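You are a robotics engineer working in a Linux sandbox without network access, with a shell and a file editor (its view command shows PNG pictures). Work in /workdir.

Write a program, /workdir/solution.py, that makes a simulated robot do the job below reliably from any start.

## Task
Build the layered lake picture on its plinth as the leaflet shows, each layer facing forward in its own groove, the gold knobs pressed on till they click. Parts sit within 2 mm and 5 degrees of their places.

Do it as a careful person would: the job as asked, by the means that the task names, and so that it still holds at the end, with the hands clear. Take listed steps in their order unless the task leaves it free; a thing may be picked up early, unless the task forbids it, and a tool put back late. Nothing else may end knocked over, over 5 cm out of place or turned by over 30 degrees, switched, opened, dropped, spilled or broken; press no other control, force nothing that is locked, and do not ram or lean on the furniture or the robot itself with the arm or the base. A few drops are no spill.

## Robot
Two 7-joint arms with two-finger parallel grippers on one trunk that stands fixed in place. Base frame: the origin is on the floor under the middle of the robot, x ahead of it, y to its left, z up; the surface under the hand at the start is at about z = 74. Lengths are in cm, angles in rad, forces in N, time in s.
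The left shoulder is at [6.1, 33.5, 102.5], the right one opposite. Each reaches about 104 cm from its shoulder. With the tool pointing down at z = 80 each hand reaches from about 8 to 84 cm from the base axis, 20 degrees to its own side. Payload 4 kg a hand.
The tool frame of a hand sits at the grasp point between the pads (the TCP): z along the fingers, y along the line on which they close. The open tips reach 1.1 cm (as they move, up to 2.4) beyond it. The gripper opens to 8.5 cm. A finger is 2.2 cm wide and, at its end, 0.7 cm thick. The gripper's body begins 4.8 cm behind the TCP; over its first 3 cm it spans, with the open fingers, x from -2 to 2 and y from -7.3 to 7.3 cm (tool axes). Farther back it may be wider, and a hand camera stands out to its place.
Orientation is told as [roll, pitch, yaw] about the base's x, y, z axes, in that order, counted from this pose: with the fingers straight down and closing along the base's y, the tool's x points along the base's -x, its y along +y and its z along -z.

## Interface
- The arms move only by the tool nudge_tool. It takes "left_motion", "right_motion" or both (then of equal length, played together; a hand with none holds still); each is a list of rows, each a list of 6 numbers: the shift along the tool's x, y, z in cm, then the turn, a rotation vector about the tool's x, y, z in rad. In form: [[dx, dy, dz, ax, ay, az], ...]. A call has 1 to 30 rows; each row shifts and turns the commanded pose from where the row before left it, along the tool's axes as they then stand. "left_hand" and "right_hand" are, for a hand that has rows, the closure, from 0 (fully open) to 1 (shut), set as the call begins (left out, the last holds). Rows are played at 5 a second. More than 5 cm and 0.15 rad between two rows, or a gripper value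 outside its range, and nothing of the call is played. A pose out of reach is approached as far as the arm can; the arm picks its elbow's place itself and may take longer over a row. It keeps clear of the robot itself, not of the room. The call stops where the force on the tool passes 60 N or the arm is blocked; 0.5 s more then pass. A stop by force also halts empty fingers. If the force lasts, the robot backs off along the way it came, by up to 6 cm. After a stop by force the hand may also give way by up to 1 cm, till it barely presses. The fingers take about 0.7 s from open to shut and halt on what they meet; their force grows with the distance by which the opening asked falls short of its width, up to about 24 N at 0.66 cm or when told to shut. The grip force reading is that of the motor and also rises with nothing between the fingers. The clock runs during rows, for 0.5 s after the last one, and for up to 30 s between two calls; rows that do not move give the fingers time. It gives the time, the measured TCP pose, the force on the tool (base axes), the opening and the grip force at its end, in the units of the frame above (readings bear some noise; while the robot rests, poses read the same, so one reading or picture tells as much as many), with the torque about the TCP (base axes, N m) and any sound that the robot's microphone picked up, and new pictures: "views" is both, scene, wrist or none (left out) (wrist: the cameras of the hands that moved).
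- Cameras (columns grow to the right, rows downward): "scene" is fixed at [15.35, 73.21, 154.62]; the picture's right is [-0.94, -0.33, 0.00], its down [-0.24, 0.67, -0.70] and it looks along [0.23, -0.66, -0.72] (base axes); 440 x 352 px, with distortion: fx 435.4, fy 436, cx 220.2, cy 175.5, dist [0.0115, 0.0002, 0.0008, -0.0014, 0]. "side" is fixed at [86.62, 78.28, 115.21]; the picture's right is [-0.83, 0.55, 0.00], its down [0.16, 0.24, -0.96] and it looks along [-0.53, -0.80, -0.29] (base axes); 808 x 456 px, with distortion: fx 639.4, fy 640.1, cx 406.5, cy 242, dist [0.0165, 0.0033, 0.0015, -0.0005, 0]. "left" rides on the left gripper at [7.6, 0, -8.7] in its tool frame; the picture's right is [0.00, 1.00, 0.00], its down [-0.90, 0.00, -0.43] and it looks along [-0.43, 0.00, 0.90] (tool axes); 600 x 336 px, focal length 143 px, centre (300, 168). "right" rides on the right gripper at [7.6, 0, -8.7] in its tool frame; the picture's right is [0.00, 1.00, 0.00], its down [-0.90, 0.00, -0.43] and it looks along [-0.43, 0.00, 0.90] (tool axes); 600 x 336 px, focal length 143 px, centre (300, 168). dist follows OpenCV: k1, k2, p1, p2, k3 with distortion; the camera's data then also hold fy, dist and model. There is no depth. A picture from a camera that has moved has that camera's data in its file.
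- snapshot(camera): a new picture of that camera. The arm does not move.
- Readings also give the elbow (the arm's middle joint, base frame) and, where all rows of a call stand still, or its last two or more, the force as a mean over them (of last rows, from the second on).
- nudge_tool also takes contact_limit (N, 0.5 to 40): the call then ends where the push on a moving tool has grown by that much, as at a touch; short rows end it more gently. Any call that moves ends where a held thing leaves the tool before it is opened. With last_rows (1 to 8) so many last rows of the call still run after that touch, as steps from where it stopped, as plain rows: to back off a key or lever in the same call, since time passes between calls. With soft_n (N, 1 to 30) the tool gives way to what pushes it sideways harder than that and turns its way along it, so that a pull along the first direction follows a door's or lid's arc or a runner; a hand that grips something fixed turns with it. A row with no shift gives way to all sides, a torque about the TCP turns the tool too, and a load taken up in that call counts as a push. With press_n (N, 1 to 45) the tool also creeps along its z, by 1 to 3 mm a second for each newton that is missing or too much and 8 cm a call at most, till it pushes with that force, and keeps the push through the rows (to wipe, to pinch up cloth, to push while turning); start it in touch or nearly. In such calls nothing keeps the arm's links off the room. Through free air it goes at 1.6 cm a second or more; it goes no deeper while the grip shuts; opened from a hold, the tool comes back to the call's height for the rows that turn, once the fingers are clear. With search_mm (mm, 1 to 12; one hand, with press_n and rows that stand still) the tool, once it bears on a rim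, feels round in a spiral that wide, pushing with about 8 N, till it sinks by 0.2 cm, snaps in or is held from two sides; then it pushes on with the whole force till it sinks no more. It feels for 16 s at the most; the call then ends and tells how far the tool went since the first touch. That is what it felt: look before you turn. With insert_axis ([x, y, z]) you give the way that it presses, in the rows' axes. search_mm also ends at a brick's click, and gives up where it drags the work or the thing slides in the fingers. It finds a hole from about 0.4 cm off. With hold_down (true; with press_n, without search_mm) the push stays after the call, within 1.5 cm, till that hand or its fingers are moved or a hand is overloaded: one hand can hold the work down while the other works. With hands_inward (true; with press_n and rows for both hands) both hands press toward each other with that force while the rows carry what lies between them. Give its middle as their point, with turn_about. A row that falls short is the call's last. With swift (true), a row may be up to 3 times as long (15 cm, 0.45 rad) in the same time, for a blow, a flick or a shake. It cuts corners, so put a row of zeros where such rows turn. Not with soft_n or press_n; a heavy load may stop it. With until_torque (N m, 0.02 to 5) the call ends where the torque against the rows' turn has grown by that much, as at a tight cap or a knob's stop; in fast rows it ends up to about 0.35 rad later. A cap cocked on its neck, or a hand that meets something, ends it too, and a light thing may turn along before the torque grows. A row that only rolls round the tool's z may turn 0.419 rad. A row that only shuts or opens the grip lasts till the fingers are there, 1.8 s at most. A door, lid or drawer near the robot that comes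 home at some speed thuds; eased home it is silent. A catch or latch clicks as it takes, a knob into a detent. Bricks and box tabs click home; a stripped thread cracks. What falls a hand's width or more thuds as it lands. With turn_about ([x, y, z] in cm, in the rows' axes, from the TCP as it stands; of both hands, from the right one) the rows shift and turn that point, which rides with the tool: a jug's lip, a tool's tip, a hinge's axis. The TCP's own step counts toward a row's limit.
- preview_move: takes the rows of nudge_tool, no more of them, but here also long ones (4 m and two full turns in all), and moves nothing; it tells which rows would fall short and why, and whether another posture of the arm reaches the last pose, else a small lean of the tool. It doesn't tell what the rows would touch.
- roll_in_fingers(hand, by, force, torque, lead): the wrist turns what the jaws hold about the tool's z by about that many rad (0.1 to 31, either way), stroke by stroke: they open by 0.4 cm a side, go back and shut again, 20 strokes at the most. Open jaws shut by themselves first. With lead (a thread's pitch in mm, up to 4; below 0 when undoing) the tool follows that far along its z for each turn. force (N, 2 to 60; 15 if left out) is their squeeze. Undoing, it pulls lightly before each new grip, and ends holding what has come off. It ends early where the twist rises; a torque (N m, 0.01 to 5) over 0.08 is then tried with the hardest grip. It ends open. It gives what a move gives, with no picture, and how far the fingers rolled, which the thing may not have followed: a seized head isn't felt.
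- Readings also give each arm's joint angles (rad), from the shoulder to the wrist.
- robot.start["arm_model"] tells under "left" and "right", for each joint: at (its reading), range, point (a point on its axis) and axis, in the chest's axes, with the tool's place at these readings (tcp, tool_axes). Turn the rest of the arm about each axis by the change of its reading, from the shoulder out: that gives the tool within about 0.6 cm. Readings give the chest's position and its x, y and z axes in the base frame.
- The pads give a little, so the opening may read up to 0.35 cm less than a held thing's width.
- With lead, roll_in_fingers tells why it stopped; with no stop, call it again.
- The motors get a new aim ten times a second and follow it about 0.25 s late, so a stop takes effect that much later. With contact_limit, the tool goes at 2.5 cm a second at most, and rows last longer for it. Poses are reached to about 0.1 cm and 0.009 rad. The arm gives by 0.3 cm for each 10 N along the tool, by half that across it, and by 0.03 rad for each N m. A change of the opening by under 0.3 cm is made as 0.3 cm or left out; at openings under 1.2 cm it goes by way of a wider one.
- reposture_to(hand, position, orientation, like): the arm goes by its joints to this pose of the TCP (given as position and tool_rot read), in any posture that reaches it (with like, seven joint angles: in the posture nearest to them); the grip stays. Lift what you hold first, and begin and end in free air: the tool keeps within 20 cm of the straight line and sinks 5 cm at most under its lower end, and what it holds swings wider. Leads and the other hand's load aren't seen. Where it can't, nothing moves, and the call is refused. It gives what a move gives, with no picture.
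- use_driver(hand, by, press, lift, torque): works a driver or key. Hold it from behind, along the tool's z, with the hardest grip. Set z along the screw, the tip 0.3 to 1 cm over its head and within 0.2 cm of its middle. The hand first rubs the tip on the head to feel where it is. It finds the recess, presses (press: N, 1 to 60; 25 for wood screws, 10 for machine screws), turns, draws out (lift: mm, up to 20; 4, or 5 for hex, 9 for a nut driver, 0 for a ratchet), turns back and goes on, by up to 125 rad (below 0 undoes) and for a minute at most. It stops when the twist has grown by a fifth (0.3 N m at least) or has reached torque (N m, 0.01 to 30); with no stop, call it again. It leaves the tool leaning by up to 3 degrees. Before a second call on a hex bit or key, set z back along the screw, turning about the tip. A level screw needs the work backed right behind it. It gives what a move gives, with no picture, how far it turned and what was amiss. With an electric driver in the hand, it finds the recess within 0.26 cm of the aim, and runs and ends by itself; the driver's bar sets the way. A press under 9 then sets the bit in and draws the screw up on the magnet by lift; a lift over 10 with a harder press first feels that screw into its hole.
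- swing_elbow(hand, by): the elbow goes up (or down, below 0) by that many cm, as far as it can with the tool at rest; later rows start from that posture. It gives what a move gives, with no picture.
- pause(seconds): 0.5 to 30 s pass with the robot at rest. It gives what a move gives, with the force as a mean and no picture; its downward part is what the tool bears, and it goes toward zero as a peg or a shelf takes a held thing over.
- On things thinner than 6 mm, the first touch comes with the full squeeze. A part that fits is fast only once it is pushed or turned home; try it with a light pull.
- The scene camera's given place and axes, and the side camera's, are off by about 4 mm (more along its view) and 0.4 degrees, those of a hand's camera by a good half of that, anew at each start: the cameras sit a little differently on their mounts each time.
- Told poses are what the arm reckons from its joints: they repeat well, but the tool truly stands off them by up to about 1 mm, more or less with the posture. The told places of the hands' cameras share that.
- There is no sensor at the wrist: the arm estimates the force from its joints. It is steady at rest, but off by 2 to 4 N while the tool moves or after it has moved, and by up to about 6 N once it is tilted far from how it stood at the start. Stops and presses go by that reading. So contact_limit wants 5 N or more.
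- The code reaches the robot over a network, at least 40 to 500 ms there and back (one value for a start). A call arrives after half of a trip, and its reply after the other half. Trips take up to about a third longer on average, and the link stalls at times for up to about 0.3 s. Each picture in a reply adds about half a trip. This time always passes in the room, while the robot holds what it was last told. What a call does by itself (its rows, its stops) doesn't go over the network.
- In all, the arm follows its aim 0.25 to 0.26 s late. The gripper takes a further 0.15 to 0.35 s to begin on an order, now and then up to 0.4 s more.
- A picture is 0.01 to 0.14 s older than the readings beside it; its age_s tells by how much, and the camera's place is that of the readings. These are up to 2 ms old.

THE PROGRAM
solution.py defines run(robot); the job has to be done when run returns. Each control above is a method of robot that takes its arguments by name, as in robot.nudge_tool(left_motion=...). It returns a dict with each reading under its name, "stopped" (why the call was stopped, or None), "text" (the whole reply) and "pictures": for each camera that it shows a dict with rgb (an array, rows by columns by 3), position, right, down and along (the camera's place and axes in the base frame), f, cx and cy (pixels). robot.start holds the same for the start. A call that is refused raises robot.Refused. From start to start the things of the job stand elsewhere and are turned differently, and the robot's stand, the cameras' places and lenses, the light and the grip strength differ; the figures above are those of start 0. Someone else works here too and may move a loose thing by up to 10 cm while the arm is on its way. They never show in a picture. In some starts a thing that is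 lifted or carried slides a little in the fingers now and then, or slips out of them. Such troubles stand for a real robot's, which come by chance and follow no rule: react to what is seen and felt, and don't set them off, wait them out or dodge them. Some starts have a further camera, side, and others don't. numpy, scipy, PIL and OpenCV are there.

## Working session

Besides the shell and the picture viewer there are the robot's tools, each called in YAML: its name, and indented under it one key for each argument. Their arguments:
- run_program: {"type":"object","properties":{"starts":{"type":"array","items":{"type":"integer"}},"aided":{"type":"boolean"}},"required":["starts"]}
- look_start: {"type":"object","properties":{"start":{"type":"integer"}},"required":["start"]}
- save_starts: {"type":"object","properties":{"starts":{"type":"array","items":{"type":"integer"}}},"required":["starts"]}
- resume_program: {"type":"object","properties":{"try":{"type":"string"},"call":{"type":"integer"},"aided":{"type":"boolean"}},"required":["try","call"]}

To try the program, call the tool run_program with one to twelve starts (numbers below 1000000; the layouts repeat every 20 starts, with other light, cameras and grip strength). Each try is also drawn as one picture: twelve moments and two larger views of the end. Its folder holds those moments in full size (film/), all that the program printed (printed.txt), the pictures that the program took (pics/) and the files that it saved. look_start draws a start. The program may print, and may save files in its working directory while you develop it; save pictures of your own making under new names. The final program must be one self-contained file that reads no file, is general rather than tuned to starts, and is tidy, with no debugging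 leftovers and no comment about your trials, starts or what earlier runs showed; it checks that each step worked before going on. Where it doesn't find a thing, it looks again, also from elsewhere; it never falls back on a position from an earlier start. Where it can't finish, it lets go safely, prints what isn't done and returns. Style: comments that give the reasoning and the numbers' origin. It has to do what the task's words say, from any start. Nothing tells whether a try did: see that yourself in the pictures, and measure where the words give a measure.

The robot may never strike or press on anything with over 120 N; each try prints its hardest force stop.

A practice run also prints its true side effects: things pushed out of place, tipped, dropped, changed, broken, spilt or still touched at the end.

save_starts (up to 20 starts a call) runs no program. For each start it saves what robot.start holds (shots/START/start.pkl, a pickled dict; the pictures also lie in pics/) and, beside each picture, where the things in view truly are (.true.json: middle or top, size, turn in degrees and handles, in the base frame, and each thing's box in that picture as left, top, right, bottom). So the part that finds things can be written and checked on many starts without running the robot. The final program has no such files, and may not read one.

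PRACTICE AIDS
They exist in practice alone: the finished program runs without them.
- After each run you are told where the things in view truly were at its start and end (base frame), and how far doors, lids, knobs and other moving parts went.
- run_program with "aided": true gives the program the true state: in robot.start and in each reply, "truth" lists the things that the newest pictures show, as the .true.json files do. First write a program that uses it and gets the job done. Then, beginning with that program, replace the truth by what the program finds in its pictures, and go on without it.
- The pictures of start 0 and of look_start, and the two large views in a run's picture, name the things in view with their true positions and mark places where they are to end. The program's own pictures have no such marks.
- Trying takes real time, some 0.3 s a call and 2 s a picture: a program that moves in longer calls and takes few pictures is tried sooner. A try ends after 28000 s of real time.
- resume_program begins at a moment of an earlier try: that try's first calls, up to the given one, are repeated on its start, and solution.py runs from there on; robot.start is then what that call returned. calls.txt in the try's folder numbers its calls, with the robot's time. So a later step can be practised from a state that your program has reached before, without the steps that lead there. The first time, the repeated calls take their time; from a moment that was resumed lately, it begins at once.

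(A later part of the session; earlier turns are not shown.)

```bash
cd /workdir; cat src/m_builder.py
```

```text
# ---------------------------------------------------------------- the job

TOP = TABLE + PLINTH[2] + PANEL[2]      # of the sides' panels, once they stand in the plinth
CLEAR = TOP + 6.5                       # TCP height at which empty fingers pass over pins and knobs
WALL = 42.0                             # a wall may stand this far to the right of the frame board's middle


def camera_over(point, z, yaw):
    """The tool pose, fingers down, that puts the camera at height z over the point."""
    pose = hand_down([0, 0, 0], yaw)
    return pose.shifted([point[0], point[1], z] - pose.R @ MOUNT.p)


def refine(views, pose, edges, spread, reaches=(6, 3, 1.5), boxes=None):
    """Fit a thing's pose to the pictures; spread is its expected error along and about its axes."""
    fit = Fit(views, lambda x: [(v.camera, pose.moved(x)) for v in views], edges, np.zeros(6),
              np.maximum(spread, 1e-4), reaches, boxes)
    return pose.moved(fit.x), fit


def slid_in_pads(view, held, edges, height, shift, least=0.03):
    """A part that slides may also turn, about its point at this height, and move across by about shift.

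    Returns its pose in the tool's frame. Under 0.03 rad a picture is no surer of the turn than the grip was.
    """
    pivot = Pose(held([0, 0, height]))

    def slid(x):
        return pivot.moved([x[0], 0, 0, 0, x[1], 0]) * pivot.inv * held

    fit = Fit([view], lambda x: [(view.camera, view.tool * slid(x))], edges, [0, 0], [shift, 0.1], (14, 4, 2))
    note("  slid", view.index, "%.2f %.1f" % (fit.x[0], np.degrees(fit.x[1])), fit.count, fit.sought)
    return slid(fit.x * [1, abs(fit.x[1]) > least]) if fit.share > 0.7 else held


class Builder:
    def __init__(self, robot):
        self.right, self.left = Hand(robot, "right"), Hand(robot, "left")
        self.parked, self.calibrated = set(), set()
        self.active = self.right        # the hand at work
        self.plinth = self.board = self.rack_board = self.rack_pose = None
        self.built = []                 # (pose, low, high) of what stands on the plinth, in its frame
        self.marks = []                 # (pose, edges) of those things that help to measure it
        self.spare = []                 # the box of the side that still stands on its board
        self.rack = {}                  # the slot of each layer that isn't built in yet
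        self.rack_sure = False          # whether the rack was last found where it was expected
        self.last = None                # where the step's side, layer or plate was last known to be
        self.astray = False             # whether it has to be sought
        self.crowns = []                # (seat, height) of the knobs and roses in their places
        self.overview, self.emptied = None, []      # the last high picture, and spots cleared since
        self.hints = []                 # where one may lie that didn't get to its seat
        self.misses = []                # tool poses at which a knob or rose could not be gripped
        self.passed_on = []             # places at which one was left to the other hand
        self.leaflet_x = None

    # ---- hands

    def park(self, hand):
        """Out to its own side, clear of the other arm and of the work."""
        if hand not in self.parked:
            shoulder = hand.chain.points[1]
            place = [shoulder[0] + 36, shoulder[1] + np.copysign(18, shoulder[1]), TOP + 19]
            place[1] = max(place[1], hand.chain.wall + 13)          # the camera stands out by 10 cm
            self.reach(hand, [hand_down(place, k * np.pi / 4) for k in range(8)], CLEAR + 4)
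            self.parked.add(hand)

    def other(self, hand):
        return self.left if hand is self.right else self.right

    def use(self, hand):
        self.park(self.other(hand))
        self.parked.discard(hand)
        self.active = hand
        if hand not in self.calibrated and self.plinth:
            self.calibrate(hand)

    @staticmethod
    def effort(hand, poses):
        """How far the last joint has to turn, and the tool to lean, to pass these poses; inf if out of reach."""
        postures = [hand.chain.posture(pose, margin=0.25) for pose in poses]
        if any(q is None for q in postures):
            return np.inf
        rolls = np.array([hand.q[6] + hand.q[2]] + [q[6] for q in postures])
        awkward = 4 * np.maximum(np.abs(rolls[1:]) - 2.2, 0).sum() + 30 * any(q[2] for q in postures)
        return np.abs(np.diff(rolls)).sum() + awkward + 100 * max(1 + pose.R[2, 2] for pose in poses)

    def easiest(self, hand, options, poses=lambda option: [option], extra=0.0):
        efforts = np.array([self.effort(hand, poses(option)) for option in options]) + extra
        if not options or efforts.min() == np.inf:
            raise Awkward("out of the %s hand's reach" % hand.side)
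        return options[int(efforts.argmin())]

    def reach(self, hand, poses, height, extra=0.0):
        """Go to the easiest of these poses to which there is a way."""
        efforts = np.array([self.effort(hand, [pose]) for pose in poses]) + extra
        for k in np.argsort(efforts)[:min(np.isfinite(efforts).sum(), 3)]:
            with suppress(Awkward):
                return hand.travel(poses[k], height)
        raise Awkward("out of the %s hand's reach" % hand.side)

    def strain(self, hand, kind, grip, seats):
        """The least effort of bringing a part to a seat in this grip, from the height at which it is measured."""
        return min(self.effort(hand, [(self.plinth * seat * grip.pose).raised(z) for z in (kind.rise, 0)]) for seat in seats)

    def easiest_grip(self, hand, kind, part, seats):
        """The tool's pose on a part, and the width, of the grip that best suits its place and one of its seats."""
        ways = list(product(kind.usual[:kind.plain], seats))
        grip, _ = self.easiest(hand, ways, lambda way: [part * way[0].pose, self.plinth * way[1] * way[0].pose],
                               [grip.flaw + 50 * np.isinf(self.strain(hand, kind, grip, [seat])) for grip, seat in ways])
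        return grip.pose, grip.width

    def look_down(self, hand, point, z, yaws=np.arange(8) * np.pi / 4):
        """A picture from over the point; from lower down if the arm can't hold the camera so high."""
        poses = [camera_over(point, z, yaw) for yaw in yaws]
        poses = [pose.at_height(min(pose.p[2], hand.chain.ceiling(pose) - 1)) for pose in poses]
        lowest = min(z + MOUNT.p[2], max(pose.p[2] for pose in poses)) - 3
        self.reach(hand, [pose for pose in poses if pose.p[2] > max(lowest, CLEAR - 2)], hand.safe)
        return hand.look()

    # ---- the plinth

    def boxes(self, view, load=None, plinth=None):
        """What hides the plinth; a load is (pose in the tool's frame, low, high)."""
        boxes = [Box((plinth or self.plinth) * pose, low, high) for pose, low, high in self.built]
        return boxes + ([Box(view.tool * load[0], *load[1:])] if load else [])

    def top_marks(self, view, pose):
        return [e.placed(place) for place, more in self.marks for e in more(view, pose * place)]

    def edges(self, view, pose):
        return plinth_edges(view, pose) + self.top_marks(view, pose)

    def track_plinth(self, view, load=None, guesses=()):
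        """Measure the plinth near where it was last seen, or near other guesses. False if it isn't there."""
        def fitted(guess, *reaches):
            return refine([view], guess, self.edges, [0.5, 0.5, 0.05, 0, 0, 0.05], (*reaches, 6, 3, 1.5),
                          lambda view: self.boxes(view, load, guess))

        pose, fit = fitted(self.plinth)
        if fit.share < 0.75:
            pose, fit = max([(pose, fit), fitted(self.plinth, 14, 10), *map(fitted, guesses)], key=lambda found: found[1].share)
        note("  plinth", view.index, fit.x[:3], "%.2f" % np.degrees(fit.x[5]), fit.error[:2], fit.count, fit.sought)
        if fit.share < 0.55 or fit.error[:2].max() > 0.1:
            return False
        self.plinth = pose.at_height(TABLE + PLINTH[2])
        return True

    def seek_plinth(self, hand):
        """Look for the plinth from high up. What is built on it hides part of it, so its wood is only a hint."""
        for shift in ([0, 0], [-6, -8], [-6, 8]):
            view = self.look_down(hand, self.plinth.p[:2] + shift, TOP + 27)
            pose, _ = find_plinth([view], self.plinth.p)
            pose = pose * flat(0, 0, 0, np.pi * (abs(wrap(pose.yaw - self.plinth.yaw)) > np.pi / 2))
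            note("  sought plinth", pose.p)
            if self.track_plinth(view, None, [pose * Pose([x, y, 0]) for x in np.arange(-3, 4, 1.5) for y in (-1.5, 0, 1.5)]):
                return
        raise Trouble("the plinth isn't to be seen")

    def face_plinth(self, view):
        """Settle which way the plinth faces: its dark slots lie toward the back."""
        spots = np.array([[s * SLOT[0], y, -0.2] for s in (-1, 1) for y in np.arange(1.4, 3.1, 0.2)])
        ways = [self.plinth, self.plinth * flat(0, 0, 0, np.pi)]
        self.plinth = min(ways, key=lambda way: view.sample(view.pixels(way(spots)), view.colours.light).mean())

    def calibrate(self, hand):
        """Find how the camera sits on its mount, from three turns of the hand over the plinth."""
        for _ in range(3):
            away = self.plinth.p - hand.chain.points[0]
            yaws = np.arctan2(away[1], away[0]) - np.radians([70, 180, 290])
            views = []
            for yaw in yaws[::-1 if (hand.q[6] + hand.q[2]) < 0 else 1]:
                hand.travel(camera_over(self.plinth.p, TOP + 15.5, yaw), CLEAR)
                views.append(hand.look())
                if len(views) == 1 and not self.built:
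                    self.plinth, _ = find_plinth(views, self.plinth.p)
                    self.face_plinth(views[0])
            guess = self.plinth
            # The mount is said to be off by about 3 mm and 0.3 degrees.
            fit = Fit(views, lambda x: [(v.told.moved(x[:6]), guess.moved(np.r_[x[6:9], 0, 0, x[9]])) for v in views],
                      self.edges, np.zeros(10), [0.3] * 3 + [0.005] * 3 + [1, 1, 0.02, 0.1], (7, 4, 2, 1.5), self.boxes)
            note("cal", hand.side, MOUNT.R @ fit.x[:3], np.degrees(fit.x[3:6]), fit.x[6:9], fit.count, fit.sought)
            if fit.share > 0.75:
                hand.fix = Pose().moved(fit.x[:6])
                self.plinth = guess.moved(np.r_[fit.x[6:9], 0, 0, fit.x[9]])
                self.plinth.p[2] = TABLE + PLINTH[2]
                self.calibrated.add(hand)
                return
            self.seek_plinth(hand)
        raise Trouble("the %s camera could not be calibrated" % hand.side)

    def survey(self, hand):
        """Find the plinth and the two boards from high over the middle of the table."""
        for place in ([40, -4], [48, -14], [32, 4]):
            view = self.look_down(hand, place, TOP + 35, [0, -np.pi])
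            plinth, plinth_fit = find_plinth([view])
            plate, plate_fit = find_plate([view], footprint(plinth, 10, 6.4))
            board, board_fit = find_board([view], near(plate.p, 14))
            rack, rack_fit = find_board([view], ~near(board.p, 25))
            note("survey", plinth.p, plinth_fit, plate.p, plate_fit, board.p, board_fit, rack.p, rack_fit)
            if min(plinth_fit, plate_fit) > 0.45 and min(board_fit, rack_fit) > 0.3:
                self.plinth, self.board, self.rack_board = plinth, board, rack
                self.rack_pose = rack * flat(0, 0, 0, np.pi / 2)
                self.leaflet_x = board.p[0] + 16
                self.right.chain.wall = board.p[1] - WALL
                return
        raise Trouble("the plinth and the two boards aren't all to be seen")

    def hover(self, hand, poses_for, *load):
        """Go to one of poses_for(plinth), the first if it can be, and look; follow the plinth if it has moved."""
        for _ in range(3):
            poses = poses_for(self.plinth)
            self.reach(hand, poses, hand.safe, 25 * np.arange(len(poses)))
            view = hand.look()
            if self.track_plinth(view, load):
                return view
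            self.seek_plinth(hand)
        raise Trouble("the plinth can't be measured")

    # ---- the sides

    def board_views(self, hand, board):
        """Two pictures from over a board, and the board in them."""
        for _ in range(2):
            views = [self.look_down(hand, board.p[:2] + [6 * s, 1.5 * s], TOP + 27, [-np.pi / 2, np.pi / 2]) for s in (-1, 1)]
            found, fit = find_board(views, near(board.p, 14))
            note("  board", found.p, np.degrees(found.yaw), fit)
            if fit < 0.3:
                raise Trouble("a board isn't to be seen")
            moved, board = np.linalg.norm(found.p - board.p), found
            if moved < 3:
                break
        return views, board

    def take_side(self, hand, kind, slots):
        self.last = self.board
        views, self.board = self.board_views(hand, self.board)
        sides = find_sides(views, footprint(self.board, *BOARD[:2]))
        if not sides:
            raise Trouble("no side stands on the board")
        side, *others = sorted(sides, key=lambda side: np.linalg.norm(side.p - self.plinth.p))
        self.spare = [Box(other, *SIDE_BOX) for other in others]
        grip, width = self.easiest_grip(hand, kind, side, slots)
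        end_on = self.easiest(hand, [way.pose for way in kind.usual[:2]], lambda look: [side * look, side * grip])
        for good in (0.75, 0.65, 0.55):         # a doubtful fit has to come out the same again
            hand.travel((side * end_on).raised(6), CLEAR, min(width + 2, 7.4))
            view = hand.look()
            side, fit = refine([view], side, side_edges, [0.4, 0.4, 0.05, 0.003, 0.003, 0.08])
            note("side seen", view.index, fit.x[:3], np.degrees(fit.x[3:]), fit.count, fit.sought)
            if fit.share < 0.45:
                break
            if fit.share > good and (good == 0.75 or np.abs(fit.x[:2]).max() < 0.15):
                return self.take(hand, side, grip, width)
        raise Trouble("the side isn't where it was")

    def take(self, hand, part, grip, width, frail=False):
        """Come down on a part and grip it. Returns its pose in the tool's frame."""
        goal = part * grip
        hand.travel(goal.raised(np.clip(hand.aim.p[2] - goal.p[2], 3.5, 6)), hand.aim.p[2])
        return self.close_on(hand, part, grip, width, frail=frail)

    @staticmethod
    def close_on(hand, part, grip, width, slack=0.0, frail=False):
        """Go straight on to a part and grip it; the tips may meet the ground up to slack before they are there."""
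        start, goal, opening = hand.aim, part * grip, hand.width
        if hand.advance(goal, 0.5, 8):
            if np.linalg.norm(hand.pose.p - goal.p) > slack:
                hand.move(start)
                raise Trouble("the fingers met something on their way")
            # They stay on it with about 5 N, for all that they reach further as they shut.
            hand.play([hand.aim * Pose([0, 0, finger_reach(opening) - finger_reach(width) + 0.15])])
        got = hand.pinch(width) if frail else hand.grip(0)
        note("  gripped %.2f %.0f N" % (got, hand.reply[hand.side + "_gripper_force"]), goal.inv(hand.pose.p))
        if abs(got - width) > 0.08 + 0.08 * width:
            hand.grip(opening)
            hand.move(start)
            raise Trouble("the fingers closed to %.2f cm, not %.2f" % (got, width))
        hand.origin = goal, opening
        # The pads turn and centre the part; only its place along them stays as it was seen.
        held = hand.look().tool.inv * part
        hand.held = Pose(np.array([1, 0, 1]) * held.p + [0, grip.inv.p[1], 0], grip.inv.R)
        return hand.held

    def fetch(self, hand, kind, seats, from_kit):
        """Take a big part in a grip that will do at one of its seats. Returns the hand that has it, and how."""
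        return self.rescue(kind, seats) if self.astray else (hand, from_kit(hand, kind, seats))

    def set_side(self, hand):
        # The far one first, so that the second needn't pass over it.
        slots = [flat(sign * SLOT[0], SLOT[1], 0, np.pi * (sign > 0)) for sign in (-1, 1)]
        slot = max((slot for slot in slots if not any(np.allclose(slot.p, pose.p) for pose, *_ in self.built)),
                   key=lambda slot: np.linalg.norm((self.plinth * slot).p - self.board.p))
        hand, held = self.fetch(hand, Side(), [slot], self.take_side)
        hand.safe = max(hand.safe, CLEAR + 9)
        hand.move((hand.aim.raised(2.4), 0.8))
        if not any(self.plug_side(hand, slot, held) for _ in range(2)):
            raise Trouble("the side's tenon doesn't go into its slot")
        self.right_side(hand, slot, held)
        self.built.append((slot, *SIDE_BOX))
        self.spare = []
        self.marks.append((slot, top_edges))

    def plug_side(self, hand, slot, held):
        """Bring the held side's tenon into its slot. Returns whether it went in."""
        # The pads hold 3 cm of the side, so it may hang up to that much lower than it was taken.
        self.hover(hand, lambda plinth: [(plinth * slot * held.inv).raised(TENON + 3.3)], held, *SIDE_BOX)
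        seat, height = self.plinth * slot, 3.3
        for _ in range(3):
            # A touch beside the slot tells how far it has slid.
            home = seat * held.inv
            hand.move(hand.aim.raised(0.5), home.shifted(0.5 * seat.R[:, 0]).raised(TENON + height))
            rim = hand.touch(home.p[2] + TENON - 0.6)
            slide, height = rim - home.p[2] - TENON, 0.7
            note("  rim %.2f" % slide)
            if abs(slide) < 0.25:
                break
            view = hand.look()
            held = view.tool.inv * (view.tool * held).raised(-slide)
            held = slid_in_pads(view, held, held_side_edges, PANEL[2] - 1, 0.5)
        fed = hand.feed(home, rim, rim - TENON + 0.1, pattern(0.13, 0.35))
        hand.move(hand.aim.raised(0 if fed else 2))
        return fed

    def right_side(self, hand, slot, held):
        """Press the side home and let go. A tenon can wedge with the side leaning; then it is set upright."""
        width, grip = hand.width, held.inv
        for _ in range(3):
            hand.press(10)
            hand.let_go(min(width + 2, 7.4), 6)
            self.last, self.astray = self.plinth * slot, True       # should the check fail, this is where to look
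            view = self.look_down(hand, self.last.p, TOP + 15, hand.aim.yaw + np.arange(4) * np.pi / 2)
            if not self.track_plinth(view, (view.tool.inv * self.last, *SIDE_BOX)):
                self.seek_plinth(hand)
            seat = self.plinth * slot
            _, fit = refine([view], seat, top_edges, [0.3, 0.6, 0.1, 0, 0, 0.01], (10, 5, 2, 1.5))
            note("  side top", view.index, fit.x[:3], fit.count, fit.sought)
            if fit.share < 0.4:
                raise Trouble("the side doesn't stand in its slot")
            if abs(fit.x[1]) < 0.25:            # the ribs' bevels take up 0.3 cm
                return
            self.take(hand, seat * Pose([0, 0, 0.1], turn([-fit.x[1] / PANEL[2], 0, 0])), grip, width)
            hand.origin = None
            hand.check(hand.play(hand.line((seat * grip).raised(0.1), 0.15)))
        raise GiveUp("a side sticks aslant in its slot")

    # ---- the layers

    def read_rack(self, hand):
        """Find the rack, and by their colours which layer stands in which slot."""
        views, self.rack_board = self.board_views(hand, self.rack_board)
        slots = list(self.rack.values()) or range(-3, 4)
        pose, fit = find_rack(views, slots, self.rack_board)
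        if fit < 0.3:
            raise Trouble("the layers aren't to be seen in their rack")
        self.rack_pose = pose
        if not self.rack:
            tints = [layer_tint(views, pose * Pose([0, RACK_PITCH * k, 0])) for k in slots]
            costs = np.array([[layer.unlike(seen) for seen in tints] for layer in LAYERS])
            _, chosen = linear_sum_assignment(costs)
            note("rack", pose.p, np.degrees(pose.yaw), fit, chosen, costs[np.arange(7), chosen])
            self.rack = {layer: slots[k] for layer, k in zip(LAYERS, chosen)}

    def stand(self, layer):
        return self.rack_pose * Pose([0, RACK_PITCH * self.rack[layer], 0])

    def take_layer(self, hand, kind, grooves):
        if self.rack:
            self.last = self.stand(kind)
        if not self.rack_sure:
            self.read_rack(hand)
        self.last = layer = self.stand(kind)
        self.rack_sure = False
        grip, width = self.easiest_grip(hand, kind, layer, grooves)
        for looks in range(3):
            over = camera_over(layer.p, layer.p[2] + LAYER[2] + 15.5, (layer * grip).yaw - np.pi)
            hand.travel(over * Pose([0.3, 0, 0]), hand.aim.p[2] if looks else CLEAR, 1.7)
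            view = hand.look()
            fits = [(*refine([view], layer * leaning(lean), layer_edges, [0.6, 0.4, 0.3, 0.003, 0.002, 0.04], (7, 7, 3, 1.5)), lean)
                    for lean in (0, 1, -1)]
            layer, fit, lean = max(fits, key=lambda found: found[1].share - 0.15 * abs(found[2]))
            layer = flat(*layer.p[:2], TABLE + BOARD[2], layer.yaw)
            note(kind.name, view.index, fit.x[:3], np.degrees(fit.x[3:]), fit.error[:2], fit.count, fit.sought, lean or "")
            if fit.share < 0.5:
                break
            if fit.share > 0.8 and fit.error[0] < 0.06:
                self.rack_pose, self.rack_sure = layer * self.stand(kind).inv * self.rack_pose, True
                return self.take(hand, layer * leaning(lean), grip, width)
        raise Trouble("the %s isn't where it was" % kind.name)

    def set_layer(self, hand, kind):
        groove = Pose([0, SLOT[1] + GROOVE_PITCH * (3 - LAYERS.index(kind)), 0])
        hand, held = self.fetch(hand, kind, [groove], self.take_layer)
        hand.safe = max(hand.safe, CLEAR + 8.5)
        hand.move((hand.aim.raised(1.6), 0.8))
        # From beside the plinth, best from behind, the lower corner shows against the table and the frame is in sight.
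        lookouts = [Pose([0, y, PANEL[2] + 3.5]) for y in (7.5, -7.5)]
        seen, along = None, 0.0
        for across in (0, 0, 0, 0.15, -0.15, 0, 0.3, -0.3, 0.15, -0.15, 0, 0):
            view = self.hover(hand, lambda plinth: [plinth * pose * held.inv for pose in lookouts], held, *LAYER_BOX)
            # From one picture to the next, even the least turn in the pads shows.
            before, seen = seen, slid_in_pads(view, seen or held, layer_corner, LAYER[2] - 0.5, 0.001, 0)
            held = seen * before.inv * held if before else slid_in_pads(view, held, layer_corner, LAYER[2] - 0.5, 0.001)
            end = self.slide_in(hand, self.plinth * groove * Pose([along, across, 0]), held)
            if end is None:
                break
            along, hand.safe = np.clip(along - 0.2 * end, -0.6, 0.6), hand.aim.p[2]      # the mouth is 0.55 cm too wide
        else:
            raise Trouble("the %s doesn't slide in" % kind.name)
        self.seat_layer(hand, self.plinth * groove, kind.name)
        del self.rack[kind]
        self.built.append((groove, *LAYER_BOX))
        hand.rise(4)
        self.track_plinth(hand.look())

    @staticmethod
    def slide_in(hand, seat, held):
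        """Lower a layer into its grooves. If it won't go, draw it out and tell which end met something (-1, 0, 1)."""
        home = seat * held.inv
        # The fingers are thicker than the gap to the last layer, so they stop just over its top.
        tips = home([[-1.1, 0, finger_reach(0)], [1.1, 0, finger_reach(0)]])[:, 2].min()
        hand.move(home.raised(PANEL[2] + 3.5))
        # 4 N on a corner turn the layer in the pads. The force reading misses that, but the arm's give shows it.
        gives = []
        for height in (PANEL[2] + 1.2, PANEL[2] - 0.55, PANEL[2] - 1.2, TOP + 0.1 - tips):
            goal = hand.aim.at_height(home.p[2] + height)
            stopped = hand.advance(goal, 0.5, 8)
            gives.append(np.r_[hand.pose.p[2] - goal.p[2], turn_of(hand.pose.R @ goal.R.T) @ seat.R[:, 1]])
            lag, tilt = gives[-1] - gives[0]
            note("  give %.2f %.2f" % (lag, np.degrees(tilt)), stopped)
            if stopped or (lag > 0.14 and len(gives) < 4):
                note("  blocked", hand.pose.p - home.p)
                hand.move((home.at_height(max(hand.pose.p[2], home.p[2] + PANEL[2]) + 0.5), 1.5), home.raised(PANEL[2] + 3.5))
                return -np.sign(tilt) * (abs(tilt) > 0.003)
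        return None

    @staticmethod
    def seat_layer(hand, seat, name):
        """Let the layer run down its last 3 cm. If the shutting fingers still meet it, they push it down."""
        hand.play([hand.aim] * 2, 1.3)
        hand.origin, hand.safe = None, CLEAR
        if hand.grip(0) < 0.12:
            return
        tool = hand_down(hand.aim.p, hand.aim.yaw - np.pi)
        hand.move(hand.aim.raised(4), tool.raised(4), opening=1.3)
        for _ in range(3):                      # it wedges like a drawer, so the higher end has to give first
            ends = [seat([x, 0, LAYER[2]]) for x in (-4.5, 4.5)]
            heights = []
            for end in ends:
                heights.append(hand.feel(tool, end, -0.1, 3.8))
                hand.move(hand.aim.at_height(tool.p[2] + 4))
            note("  ends", heights)
            if max(heights) < 0.25:
                return
            hand.feel(tool, ends[int(np.argmax(heights))], -0.1, 3.8)
            hand.press(15)
            hand.move(hand.aim.at_height(tool.p[2] + 4))
        raise GiveUp("the %s sticks in its grooves" % name)

    # ---- the top plate

    def take_plate(self, hand, kind, seats):
        self.last = self.board
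        view = self.look_down(hand, self.board.p, TOP + 24)
        plate, fit = find_plate([view], footprint(self.plinth, 10, 6.4))
        if fit < 0.45:
            raise Trouble("the top plate isn't to be seen")
        plate = plate.at_height(TABLE + 2.3)
        grip, width = self.easiest_grip(hand, kind, plate, seats)
        hand.travel(plate * grip * Pose([-MOUNT.p[0] + 1, 0, -10]), CLEAR, 6.9)
        view = hand.look()
        plate, fit = refine([view], plate, plate_edges, [0.5, 0.5, 0.3, 0, 0, 0.05])
        note("plate", view.index, plate.p, fit.x[:3], np.degrees(fit.x[3:]), fit.count, fit.sought)
        if fit.share < 0.6:
            raise Trouble("the top plate isn't where it was")
        return self.take(hand, plate, grip, width)

    def find_pins(self, hand):
        """The sides lean a little in their slots, so this gives the plinth's pose as their tops have it."""
        self.use(hand)
        view = self.hover(hand, lambda plinth: sorted(
            (camera_over(plinth([0, SLOT[1], 0]), TOP + 15.5, plinth.yaw + yaw) for yaw in (np.pi / 2, -np.pi / 2)),
            key=lambda pose: self.effort(hand, [pose])))
        frame, fit = refine([view], self.plinth, self.top_marks, [0.2, 0.2, 0.05, 0, 0, 0.02], (3, 2, 1.5))
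        note("  pins", view.index, fit.x[:3], np.degrees(fit.x[5]), fit.error[:2], fit.count, fit.sought)
        return frame.at_height(self.plinth.p[2]) if fit.share > 0.5 else self.plinth

    def set_plate(self, hand):
        frame = self.find_pins(hand)
        seats = [flat(0, SLOT[1], PANEL[2] + PLATE[2], yaw) for yaw in (0, np.pi)]      # it fits either way round
        hand, held = self.fetch(hand, Plate(), seats, self.take_plate)
        seat = self.easiest(hand, seats, lambda seat: [frame * seat * held.inv])
        hand.safe = max(hand.safe, CLEAR + 1)
        hand.move((hand.aim.raised(1.6), 0.8))
        # From beside the frame the plate shows against the table, and the camera sees that the pins are still there.
        middle = -0.6 * (seat * held.inv)(MOUNT.p)[0]
        self.reach(hand, [frame * Pose([middle, y, PIN + 4]) * seat * held.inv for y in (8, -11)], hand.safe, [0, 50])
        view = hand.look()
        _, fit = refine([view], frame, self.top_marks, [0.3, 0.3, 0.1, 0, 0, 0.02], boxes=lambda view: [Box(view.tool * held, *PLATE_BOX)])
        note("  pins again", view.index, fit.x[:3], np.degrees(fit.x[5]), fit.error[:2], fit.count, fit.sought)
        if fit.share < 0.4 or np.abs(fit.x[:2]).max() > 0.5:
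            raise Trouble("the frame isn't where it was")
        plate, fit = refine([view], view.tool * held, held_plate_edges, [0.2, 0.1, 0.5, 0.01, 0.02, 0.01], (8, 8, 4, 2, 1.5))
        note("  held", view.index, fit.x[:3], np.degrees(fit.x[3:]), fit.count, fit.sought)
        home = frame * seat * (plate.inv * view.tool if fit.share > 0.7 else held.inv)
        hand.move(home.raised(PIN + 4))
        if not hand.feed(home, home.p[2] + PIN + 0.1, home.p[2] - 0.2, pattern(0.12, 0.3)):
            raise Trouble("the top plate doesn't go on the pins")
        hand.press(12)
        note("  plate depth", hand.pose.p - home.p)
        if hand.pose.p[2] > home.p[2] + 0.4:
            raise Trouble("the top plate didn't go down over the pins")
        hand.let_go(6.9, 6)
        self.built.append((seat, *PLATE_BOX))
        self.marks = [(seat, fitted_plate_edges)]
        self.track_plinth(hand.look())
```

```bash
cd /workdir; cat src/f_small.py; sed -n 1,70p src/d_models.py
```

```text
# ---------------------------------------------------------------- knobs and roses

def rings(profile, n=24):
    """Points on circles about the z axis, one circle for each (radius, height)."""
    angle = np.arange(n) * 2 * np.pi / n
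    return np.concatenate([np.c_[r * np.cos(angle), r * np.sin(angle), np.full(n, z)] for r, z in profile])


def along(axis, p=(0, 0, 0)):
    """A frame with this z axis and a level y axis."""
    heading, tilt = np.arctan2(axis[1], axis[0]), np.arccos(np.clip(axis[2], -1, 1))
    return Pose(p, about_z(heading) @ turn([0, tilt, 0]))


PEG = 1.3                                                 # the length of a rose's peg
LEVELS = TABLE + np.array([0, BOARD[2], PLINTH[2]])       # what a small part may rest on


class Knob:
    """A round part's frame lies at the end that goes first onto its seat; z runs to its top."""
    name, hues = "gold knob", (-95, -58)
    width, height = 1.9, 2.0            # between the pads; from end to end
    middle = 1.0                        # height of the coloured body's middle
    body = rings([(0.95, 0), (0.95, 1.7), (0.86, 1.91), (0.65, 2.0)])
    blur = np.full(len(body), 0.04)     # how far the outline may stray from these points
    peg, solid = None, body
    flank = (0.0, 1.8)                  # from where to where the pads can bear on it
    rests = ((0, 0), (90, 0))           # how it can safely be put down: its tilt, and how far it is left to drop
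    tilts = (0, 90, 180)                # the ways in which it can rest on a level top
    propped = ()                        # those in which it can lean on a board's edge
    ready = (0,)                        # those from which it can be taken to its seat: here, deep in the pads


class PinkRose:
    name, hues = "pink rose", (0, 50)
    width, height, middle = 2.2, 2.6, 1.9
    body = rings([(0.88, 1.3), (1.15, 2.3), (0.6, 2.6)])
    blur = np.repeat([0.04, 0.15, 0.15], 24)        # the disc under the petals is truly round
    peg = rings([(0.29, 0), (0.29, 1.3)], 8)
    solid = np.r_[peg, rings([(0.88, 1.3), (1.1, 1.5), (1.1, 2.6)])]
    flank = (1.5, 2.6)
    rests = ((62, 0), (90, 0), (90, 0.6), (102, 0.3))       # tilted further, it rolls back on its head
    tilts = ready = (0, 62, 90, 180)
    propped = (35,)


class GreenRose(PinkRose):
    name, hues = "green rose", (-100, -62)


class Outline:
    """The blob of a small part's colour round a point in a picture, enlarged for finer edges."""
    ZOOM = 3
    WAYS = rings([(1, 0)])[:, :2]

    def __init__(self, view, point, kind, table):
        self.view = view
        self.scale = self.ZOOM * view.f / view.camera.inv(point)[2]        # enlarged pixels per cm
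        half = int(3.6 * self.scale)
        self.corner = view.pixels(point) - half / self.ZOOM
        steps = np.arange(2 * half + 1) / self.ZOOM
        self.colours = Colours(view.sample(self.corner + np.stack(np.meshgrid(steps, steps), -1)), table)
        self.wood = self.colours.dyed(-62, -20, 0.16)
        dyed = ndimage.binary_opening(self.colours.dyed(*kind.hues, 0.24), iterations=2)
        blobs, _ = ndimage.label(ndimage.binary_closing(dyed, iterations=2))
        rows, columns = np.indices(blobs.shape)
        shares = np.bincount(blobs[np.hypot(rows - half, columns - half) < 1.6 * self.scale])
        shares[0] = 0
        self.mask = ndimage.binary_fill_holes(blobs == shares.argmax()) & (shares.max() > 0)
        self.area = self.mask.sum() / self.scale ** 2
        if self.mask.any():
            self.reach = (np.argwhere(self.mask)[:, ::-1] @ self.WAYS.T).max(0) + 0.5

    def pixels(self, points):
        return (self.view.pixels(points) - self.corner) * self.ZOOM

    def drawn(self, points):
        hull = cv2.convexHull(np.round(self.pixels(points) * 16).astype(np.int32))
        return cv2.fillConvexPoly(np.zeros(self.mask.shape, np.uint8), hull, 1, shift=4) > 0

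    def equations(self, pose, kind):
        """For each way out of the blob: how a shift moves the model's outline, and how far it has to go."""
        world = pose(kind.body)
        reach = self.pixels(world) @ self.WAYS.T
        outermost = reach.argmax(0)
        middle = pose([0, 0, kind.middle])
        slopes = (self.pixels(middle + 0.01 * np.eye(3)) - self.pixels(middle)) / 0.01
        return np.c_[self.WAYS @ slopes.T, self.reach - reach.max(0)] / (kind.blur[outermost, None] * self.scale)

    def mismatch(self, pose, kind):
        """The area (square cm) on which picture and model disagree, less what speaks for the model."""
        body = self.drawn(pose(kind.body))
        wrong = (body ^ self.mask).sum() / self.scale ** 2
        facing = unit(pose.p - self.view.camera.p) @ pose.R[:, 2]       # 1 if the lower end faces the camera
        if kind.peg is None:
            # A knob's hole is far darker than the face round it.
            hole, face = (np.median(self.view.sample(self.pixels(pose(rings([(r, 0)], 8))), self.colours.light))
                          for r in (0.12, 0.68))
            return wrong - 4 * max(facing - 0.1, 0) * (min(face - hole, 1.0) - 0.3)
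        # A peg is a thin strip of wood; wood that goes on beside it is something else.
        free = ~body | (facing > 0)
        peg = self.drawn(pose(kind.peg)) & free
        beside = self.drawn(pose(kind.peg * [2.6, 2.6, 1])) & free & ~peg
        score = (peg & ~self.wood).sum() - (peg & self.wood).sum() + (beside & self.wood).sum()
        return wrong + 2 * score / self.scale ** 2


def fit_small(outlines, kind, middle, axis):
    """The pose with this axis that fits the outlines best."""
    pose = along(axis, middle - kind.middle * axis)
    for _ in range(3):
        rows = np.concatenate([outline.equations(pose, kind) for outline in outlines])
        weight = 1 / np.sqrt(1 + (rows[:, 3:] / 2) ** 2)
        pose = pose.shifted(np.linalg.lstsq(rows[:, :3] * weight, rows[:, 3] * weight[:, 0], rcond=0.02)[0])
    return pose


def lowest(pose, kind):
    return pose(kind.solid)[:, 2].min()


def pose_small(outlines, kind, middle):
    """Try the ways in which the part can rest. Returns the best pose, its cost and its lead over any unlike one."""
    def trial(tilt, heading):
        pose = fit_small(outlines, kind, middle, tilted(tilt, heading))
        afloat = max(np.abs(LEVELS - lowest(pose, kind)).min() - 0.3, 0)
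        cost = np.mean([outline.mismatch(pose, kind) for outline in outlines]) + 2 * afloat + 0.2 * (tilt in kind.propped)
        return cost, tilt, heading, pose

    trials = [trial(tilt, heading) for tilt in kind.tilts + kind.propped for heading in headings(tilt, 15)]
    _, tilt, heading, _ = min(trials, key=lambda t: t[0])
    cost, _, _, pose = min((trial(tilt, heading + more) for more in range(-9, 10, 3)), key=lambda t: t[0])
    rival = min(t[0] for t in trials if t[3].R[:, 2] @ pose.R[:, 2] < 0.5)
    return pose, cost, rival - cost


def goldness(outlines):
    """Above 0 for a knob, below for the green rose: their hues are close, but the knob is redder."""
    colours = np.concatenate([o.colours.tint[ndimage.binary_erosion(o.mask, iterations=5)] for o in outlines])
    bright = colours[colours[:, 2] >= np.median(colours[:, 2])]
    return np.median(bright[:, 0] + 0.2 * bright[:, 1]) - 0.11


def small_spots(view, kind, boxes, middle):
    """Where blobs of about this part's colour and size lie on the table, the likeliest first."""
    colours = view.colours
    blobs, _ = ndimage.label(ndimage.binary_opening(colours.dyed(*kind.hues, 0.25), np.ones((2, 2))))
    spots = []
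    for number, window in enumerate(ndimage.find_objects(blobs), 1):
        pixels = np.argwhere(blobs[window] == number) + [window[0].start, window[1].start]
        pixel = pixels.mean(0)[::-1]
        if view.rays(pixel)[2] > -0.2:
            continue
        point = view.on_level(pixel, TABLE + 1.7)
        area = len(pixels) * (view.camera.inv(point)[2] / view.f) ** 2
        if 1.2 < area < 12 and len(pixels) > 0.35 * blobs[window].size and view.shows(point[None], boxes, 0)[0]:
            red, blue, _ = np.median(colours.tint[tuple(pixels.T)], 0)
            gold = red + 0.2 * blue > 0.11
            other = kind is not PinkRose and gold != (kind is Knob)
            spots.append((np.linalg.norm(point[:2] - middle) + 25 * other, point))
    return [point for cost, point in sorted(spots, key=lambda spot: spot[0]) if cost < 75]


# ---------------------------------------------------------------- room for the gripper

def filled(low, high, spacing):
    """Points through a box and through its mirror image across the tool's y."""
    steps = [np.linspace(a, b, int(np.ceil((b - a) / spacing)) + 1) for a, b in zip(low, high)]
    points = np.stack(np.meshgrid(*steps), -1).reshape(-1, 3)
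    return np.r_[points, points * [1, -1, 1]]


def finger_points(width, opening):
    """The pads and the links behind them, all the way from this opening to a part's width."""
    near, far, tip = width / 2 + 0.1, opening / 2, finger_reach(width)
    return np.r_[filled([-1.1, near, tip - 2], [1.1, far + 0.66, tip], 0.7),
                 filled([-0.7, far + 1.35, tip - 2], [0.7, far + 1.35, tip - 0.65], 0.7)]


# Linkage, body, the camera on its arm, the box opposite, the shelf behind them and the wrist,
# from the description and from pictures of the hand.
BODY = np.r_[filled([-1.9, 0, -4.8], [1.9, 4.5, -1.3], 1.5), filled([-2, 0, -9], [2, 7.3, -4.8], 2),
             filled([6.2, 0, -11.8], [9.6, 1.5, -8.4], 2), filled([5, 0, -11.5], [5, 1, -10.5], 2),
             filled([-5.7, 0, -12], [-3.5, 1.7, -8.3], 2), filled([4, 0, -16.5], [7.5, 4.6, -14.2], 2.5),
             rings([(4.0, z) for z in (-10.2, -12, -14, -16)] + [(7, z) for z in range(-19, -38, -3)], 12)]


def hand_boxes(tool, width):
    """The same as boxes, and the fingers, for a hand that holds something this wide."""
    return [Box(tool, [-1.1, -width / 2 - 1.4, -1.3], [1.1, width / 2 + 1.4, finger_reach(width)]),
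            Box(tool, [-2, -4.5, -4.8], [2, 4.5, -1.3]), Box(tool, [-2, -7.3, -8.5], [2, 7.3, -4.8]),
            Box(tool, [-5.6, -4.5, -17], [9.7, 4.5, -8.5]), Box(tool, [-7, -7, -38], [7, 7, -17])]


def clearance(points, boxes):
    return min(points[:, 2].min() - TABLE, *(box.distance(points).min() for box in boxes))


class Ground:
    """What the pictures show of the other loose things round a part, which lies within these points."""

    def __init__(self, views, points):
        self.maps = []
        for view in views:
            # 1 for bare ground, -1 for a thing, 0 for the part itself and for deep shade.
            colours = view.colours
            marks = np.float32(colours.strength < 0.15) * (colours.light > -1.6) - (colours.strength > 0.2)
            own = cv2.convexHull(np.round(view.pixels(points)).astype(np.int32))
            self.maps.append((view, cv2.fillConvexPoly(marks, own, 0)))

    def occupied(self, points):
        """How many points may lie in a thing: no picture shows bare ground behind them, and some show a thing."""
        points = points[points[:, 2] < TABLE + 3.5]
        bare, thing = np.zeros((2, len(points)), bool)
        for view, marks in self.maps if len(points) else []:
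            pixels = view.pixels(points)
            seen = view.sample(pixels[:, None], marks)[:, 0] * view.inside(pixels)
            bare |= seen > 0.5
            thing |= seen < -0.5
        return (thing & ~bare).sum()


def round_grips(kind, lean):
    """Tool poses in a round part's frame at this lean, each with its flaw: the less it holds, the more."""
    tip, grips = finger_reach(kind.width), []
    flank = np.linspace([0, 0, kind.flank[0]], [0, 0, kind.flank[1]], 20)
    for across in (0, 0.4, -0.4, 0.8, -0.8):
        for depth in np.arange(-0.3, 1.7, 0.15):
            grip = hand_down(flank.mean(0), 0, lean) * Pose([across, 0, depth - tip])
            local = grip.inv(flank)
            held = np.ptp(kind.flank) * ((np.abs(local[:, 0]) < 1.1) & (local[:, 2] < tip)).mean()
            if held > 0.55:
                grips.append((2 * (np.ptp(kind.flank) - held) - depth + abs(across), grip))
    return sorted(grips, key=lambda grip: grip[0])


def end_grips(yaw):
    """A lying knob can also be taken by its two ends, though only to be laid down elsewhere."""
    middle = Pose([0, 0, Knob.middle], turn([0, np.pi / 2, 0]) @ about_z(yaw + np.pi / 2))
    return sorted(((1.5 - depth + abs(across), middle * Pose([across, 0, depth - finger_reach(Knob.height)]))
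                   for depth in (0.7, 0.3) for across in (0, 0.4, -0.4, 0.8, -0.8)), key=lambda grip: grip[0])


def self_clear(tool):
    """Whether the wrist, 31 cm behind the TCP, stays well off the robot's trunk."""
    return tool([0, 0, -31])[0] > 17


def tilted(tilt, heading):
    """The direction that is tilted from the vertical by so many degrees, toward a heading."""
    return about_z(np.radians(heading)) @ turn([0, np.radians(tilt), 0]) @ UP


def headings(tilt, step=45):
    return range(0, 360 if 1 < tilt < 179 else 1, step)


def tilt_of(pose):
    return np.degrees(np.arccos(np.clip(pose.R[2, 2], -1, 1)))


def seen_shift(hand, view, kind, pose):
    """How far a small part is seen from this pose, across the line of sight; None if it isn't seen."""
    middle = pose([0, 0, kind.middle])
    outline = Outline(view, middle, kind, hand.table)
    return fit_small([outline], kind, middle, pose.R[:, 2]).p - pose.p if outline.area > 1 else None


def pattern(spacing, radius):
    """Level shifts on a honeycomb, the nearest first."""
    steps = np.arange(-8, 9)
    points = [spacing * np.array([i + j / 2, j * np.sqrt(3) / 2, 0]) for i in steps for j in steps]
    return sorted((p for p in points if np.linalg.norm(p) < radius), key=lambda p: np.hypot(p[0], 1.3 * p[1]))


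# ---------------------------------------------------------------- the kit

PLINTH = (9.0, 5.4, 2.4)        # half length, half depth, height; its frame lies in its top
SLOT = (6.95, 1.4)
ROSE_HOLE = (4.0, -3.5)


def slab_edges(view, pose, half, height, cue, drop, way=1, corner=0.7, feet=True):
    """The outline of a slab, or with way = -1 of a window in it.

    Each side of the outline is a top edge, or the foot of a wall that is in sight.
    """
    eye, edges = pose.inv(view.camera.p), []
    for axis in (0, 1):
        for sign in (-1, 1):
            out, along = sign * np.eye(3)[axis], np.eye(3)[1 - axis] * (half[1 - axis] - corner)
            wall = way * (eye @ out - half[axis]) * height / (eye[2] + height) * view.f / eye[2]
            # A wall under 3 px wide blurs into its top edge.
            if wall < 0.5 or (wall > 3 if feet else wall < 1.5):
                middle = out * half[axis] - UP * height * (wall > 3)
                edges.append(segment(middle - along, middle + along, way * out, cue, drop))
    return edges


def plinth_edges(view, pose):
    """The outline, and the rims of the dark slots and holes."""
    edges = slab_edges(view, pose, PLINTH[:2], PLINTH[2], woodness, 0.04)
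    for sign in (-1, 1):
        x, y = sign * SLOT[0], SLOT[1]
        edges.append(circle([sign * ROSE_HOLE[0], ROSE_HOLE[1], 0], -0.32, any_change, 0.2, 8))
        for k in (-1, 1):
            edges.append(segment([x + k * 0.44, y - 1.6, 0], [x + k * 0.44, y + 1.6, 0], [-k, 0, 0], lightness, 0.2, 0.6))
            edges.append(segment([x - 0.15, y + k * 2.03, 0], [x + 0.15, y + k * 2.03, 0], [0, -k, 0], lightness, 0.2))
    return edges


# A side's frame lies where its tenon leaves the panel; x is the way that its grooves face.
PANEL = (0.435, 2.97, 9.8)      # half thickness, half width, height
RIB, TENON, PIN, PIN_RADIUS = 0.52, 1.4, 1.8, 0.4
SIDE_BOX = ([-PANEL[0], -PANEL[1], 0], [PANEL[0] + RIB, PANEL[1], PANEL[2]])


def lack_of_red(rgb):
    return -np.log(rgb[..., 0] + 10)


def side_edges(view, pose):
    """The outline of the teal panel. Ribs cover its inner face, so that never counts as teal."""
    t, w, h = PANEL
    eye = pose.inv(view.camera.p)
    back, near = eye[0] < -t, np.sign(eye[1])
    end = abs(eye[1]) > w + 0.5

    def edge(a, b, out, spacing=0.35):
        return segment(a, b, out, lack_of_red, 0.15, spacing)

    edges = [edge([-t + 0.2, -near * w, h], [t - 0.2, -near * w, h], [0, -near, 0], 0.15)]
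    if end:
        edges += [edge([t, near * w, 0.4], [t, near * w, h - 0.4], [1, 0, 0]),
                  edge([-t + 0.2, near * w, 0], [t - 0.2, near * w, 0], [0, 0, -1], 0.1),
                  segment([-t + 0.2, near * w, h], [t - 0.2, near * w, h], UP, any_change, 0.12, 0.1)]
    if back:
        edges += [edge([-t, -w + 0.3, 0], [-t, w - 0.3, 0], [0, 0, -1]),
                  edge([-t, -near * w, 0.4], [-t, -near * w, h - 0.4], [0, -near, 0])]
    else:
        edges += [edge([-t, sign * 1.2, h], [-t, sign * (w - 0.2), h], [-1, 0, 0]) for sign in (-1, 1)]
        if end:
            edges.append(edge([-t, near * w, 0.4], [-t, near * w, h - 0.4], [-1, 0, 0]))
```

```bash
cd /workdir; sed -n 70,152p src/d_models.py; grep -n "^TABLE\|^BOARD\|^MOUNT\|def finger_reach" -A1 src/*.py; cat dev/ed.py; cat dev/t71.py
```

```text
            edges.append(edge([-t, near * w, 0.4], [-t, near * w, h - 0.4], [-1, 0, 0]))
    return edges


def held_side_edges(view, pose):
    """The edges that cross a side in the hand: its foot and its top, on the face under the camera."""
    t, w, h = PANEL
    eye = pose.inv(view.camera.p)
    if abs(eye[1]) > w:
        a, b = np.array([[0.2 - t, w, 0], [t - 0.2, w, 0]]) * [1, np.sign(eye[1]), 1]
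    else:
        a, b = np.array([[-t, 1.0, 0], [-t, 1.6, 0]])
    edges = [segment(a, b, -UP, lack_of_red, 0.15, 0.1), segment(a + h * UP, b + h * UP, UP, any_change, 0.12, 0.1)]
    return edges if abs(eye[1]) > w or eye[0] < 0 else edges[1:]       # the ribs hide the inner face


def top_edges(view, pose):
    """What shows of a standing side from above: the teal top's outline and the pin's far rim."""
    t, w, h = PANEL
    eye = pose.inv(view.camera.p)
    rim = circle([0, 0, h + PIN], PIN_RADIUS, woodness, 0.06, 16)
    edges = [rim.only(rim.out @ eye < 1.5)]
    for sign in (-1, 1):
        if eye[0] > -t - 0.3:
            edges.append(segment([-t, sign * 1.5, h], [-t, sign * (w - 0.2), h], [-1, 0, 0], lack_of_red, 0.15, 0.2))
        if sign * eye[1] < w + 0.3:
            edges.append(segment([0.2 - t, sign * w, h], [t - 0.2, sign * w, h], [0, sign, 0], lack_of_red, 0.15, 0.08))
    return edges


# A layer's frame lies in the middle of its lower edge; its front faces -y, as the plinth's does.
LAYER = (6.45, 0.15, 9.6)       # half width, half thickness, height
LAYER_BOX = ([-LAYER[0], -LAYER[1], 0], LAYER)
GROOVE_PITCH = 0.8


def layer_edges(view, pose):
    """The outline of a layer seen edge-on from above, where it stands out beyond the rack's rails."""
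    w, t, h = LAYER
    eye = pose.inv(view.camera.p)
    edges = []
    for end in (-1, 1):
        edges.append(segment([end * w, -0.06, h], [end * w, 0.06, h], [end, 0, 0], ink, 0.2, 0.03))
        for face in (-1, 1):
            inner = [end * w, face * t, 2.5] if face * eye[1] > t else [end * 4.3, face * t, h]
            edges.append(segment(inner, [end * (w - 0.2), face * t, h - 0.05], [0, face, 0], ink, 0.2,
                                 np.linalg.norm(np.subtract(inner, [end * w, 0, h])) / 7))
    return edges


def layer_corner(view, pose):
    """Of a layer in the hand, the lower corner under the camera ends the outline."""
    end = np.sign(pose.inv(view.camera.p)[0])
    return [segment([end * LAYER[0], -0.04, 0], [end * LAYER[0], 0.04, 0], [end, 0, 0], ink, 0.15, 0.02)]


RACK_PITCH = 3.8
RAILS = ([-5.05, -0.85, 0], [5.05, 0.85, 1.2])      # the pair that makes a slot


def leaning(way):
    """A layer that was brushed leans by 0.1 rad to the front (1) or the back (-1) of its slot."""
    return Pose(R=turn([0.1 * way, 0, 0]))


PLATE = (8.2, 2.8, 0.7)         # half length, half width, thickness; its frame lies in its top
WINDOW = (5.6, 2.05)
PLATE_BOX = ([-PLATE[0], -PLATE[1], -PLATE[2]], [PLATE[0], PLATE[1], 0])


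def plate_edges(view, pose, cue=woodness, drop=0.04, feet=True):
    return (slab_edges(view, pose, PLATE[:2], PLATE[2], cue, drop, 1, 0.5, feet)
            + slab_edges(view, pose, WINDOW, PLATE[2], cue, drop, -1, 0.5, feet))


def held_plate_edges(view, pose):
    """In the hand the plate may be seen against other wood."""
    return plate_edges(view, pose, any_change, 0.1) + [circle([s * SLOT[0], 0, 0], -0.44, any_change, 0.15) for s in (-1, 1)]


def fitted_plate_edges(view, pose):
    """On the frame the feet of the plate's walls are lost against the layers, so only top edges count."""
    return plate_edges(view, pose, any_change, 0.12, False)
src/c_view.py:6:MOUNT = Pose([7.56, 0.0, -8.73], np.array([[0, 1, 0], [-0.9025, 0, -0.4307], [-0.4307, 0, 0.9025]]).T)
src/c_view.py-7-
--
src/c_view.py:9:def finger_reach(opening):
src/c_view.py-10-    """How far the tips stand beyond the TCP; they move on an arc as they shut."""
--
src/e_plan.py:5:TABLE = 74.0                    # its height, from the robot's description
src/e_plan.py:6:BOARD = (14.0, 12.5, 0.8)       # half sizes and thickness of the two white boards
src/e_plan.py-7-CELL = 0.3
def sub(path, old, new):
    path='/workdir/src/'+path+'.py'; s=open(path).read()
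    assert s.count(old)==1, (path, s.count(old), old[:60])
    open(path,'w').write(s.replace(old,new))
def between(path, a, b, new):
    path='/workdir/src/'+path+'.py'; s=open(path).read(); i=s.index(a); j=s.index(b,i) if b else len(s)
    open(path,'w').write(s[:i]+new+s[j:])
exec(open('/workdir/dev/vis.py').read())
def note(*a): print(*a)
D=pickle.load(open('dev/drops.pkl','rb')); D.update(pickle.load(open('dev/drops2.pkl','rb')))
P=lambda d: Pose(d['p'],d['R'])
def setup(key):
    name,E,table,S=D[key]; views=[]; num=''.join(c for c in key if c.isdigit())
    if S is None or 'board' not in S: S=D[num][3]
    for e in E:
        v=View(e['pic'],Pose(e['fp'],e['fR']),e['w']); v.colours=Colours(v.rgb,table); v.index=0; views.append(v)
    b=builder(num,0); b.plinth,b.board,b.rack_board=P(S['plinth']),P(S['board']),P(S['rack_board']); b.leaflet_x=b.board.p[0]+16; b.right.chain.wall=b.board.p[1]-WALL
    if 'rack' in S:
        kind=[l for l in LAYERS if l.name.startswith(name)][0]; b.rack_pose=P(S['rack_pose']); b.rack={l:S['rack'][l.name.split()[0]] for l in LAYERS[LAYERS.index(kind):]}
        b.last=b.stand(kind); seats=[Pose([0,SLOT[1],0])]
    else:
        kind=Side() if name=='side' else Plate(); b.rack_pose=b.rack_board*flat(0,0,0,np.pi/2); b.last=P(S['last']); b.built=[]
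        seats=[flat(SLOT[0],SLOT[1],0,np.pi)] if name=='side' else [flat(0,SLOT[1],10.5,y) for y in (0,np.pi)]
        if name=='side':
            t=[t for e in E for t in e['truth'] if 'side' in t['name'] and t['tilt']<5]
            b.spare=[Box(flat(*t[0]['centre'][:2],76.4,np.radians(t[0]['yaw'])),[-1,-3,0],[1,3,9.8])] if t else []
    it=[0]
    def look_down(hand,p,z,yaws):
        it[0]+=1; return views[(it[0]-1)%len(views)]
    b.look_down=look_down; b.use=lambda h: None
    return b,kind,seats
if __name__=='__main__':
  for key in sys.argv[1:] or [k for k in D if k.isdigit() or 'side' in k or 'plate' in k]:
    b,kind,seats=setup(key); print('==',key,kind.name)
    try:
        part,views,stains=b.seek(kind); t0=time.time()
        boxes=b.furniture()+b.standing(kind,part)
        if b.rack: print('   in rack frame',b.rack_pose.inv(part.p),b.rack_pose.inv(part([0,0,9.6])),sorted(RACK_PITCH*k for l,k in b.rack.items() if l is not kind))
        b.plan_rescue(kind,part,views,stains,boxes,seats); print('   %.1f s'%(time.time()-t0))
    except Trouble as why: print('   !!',why)
```

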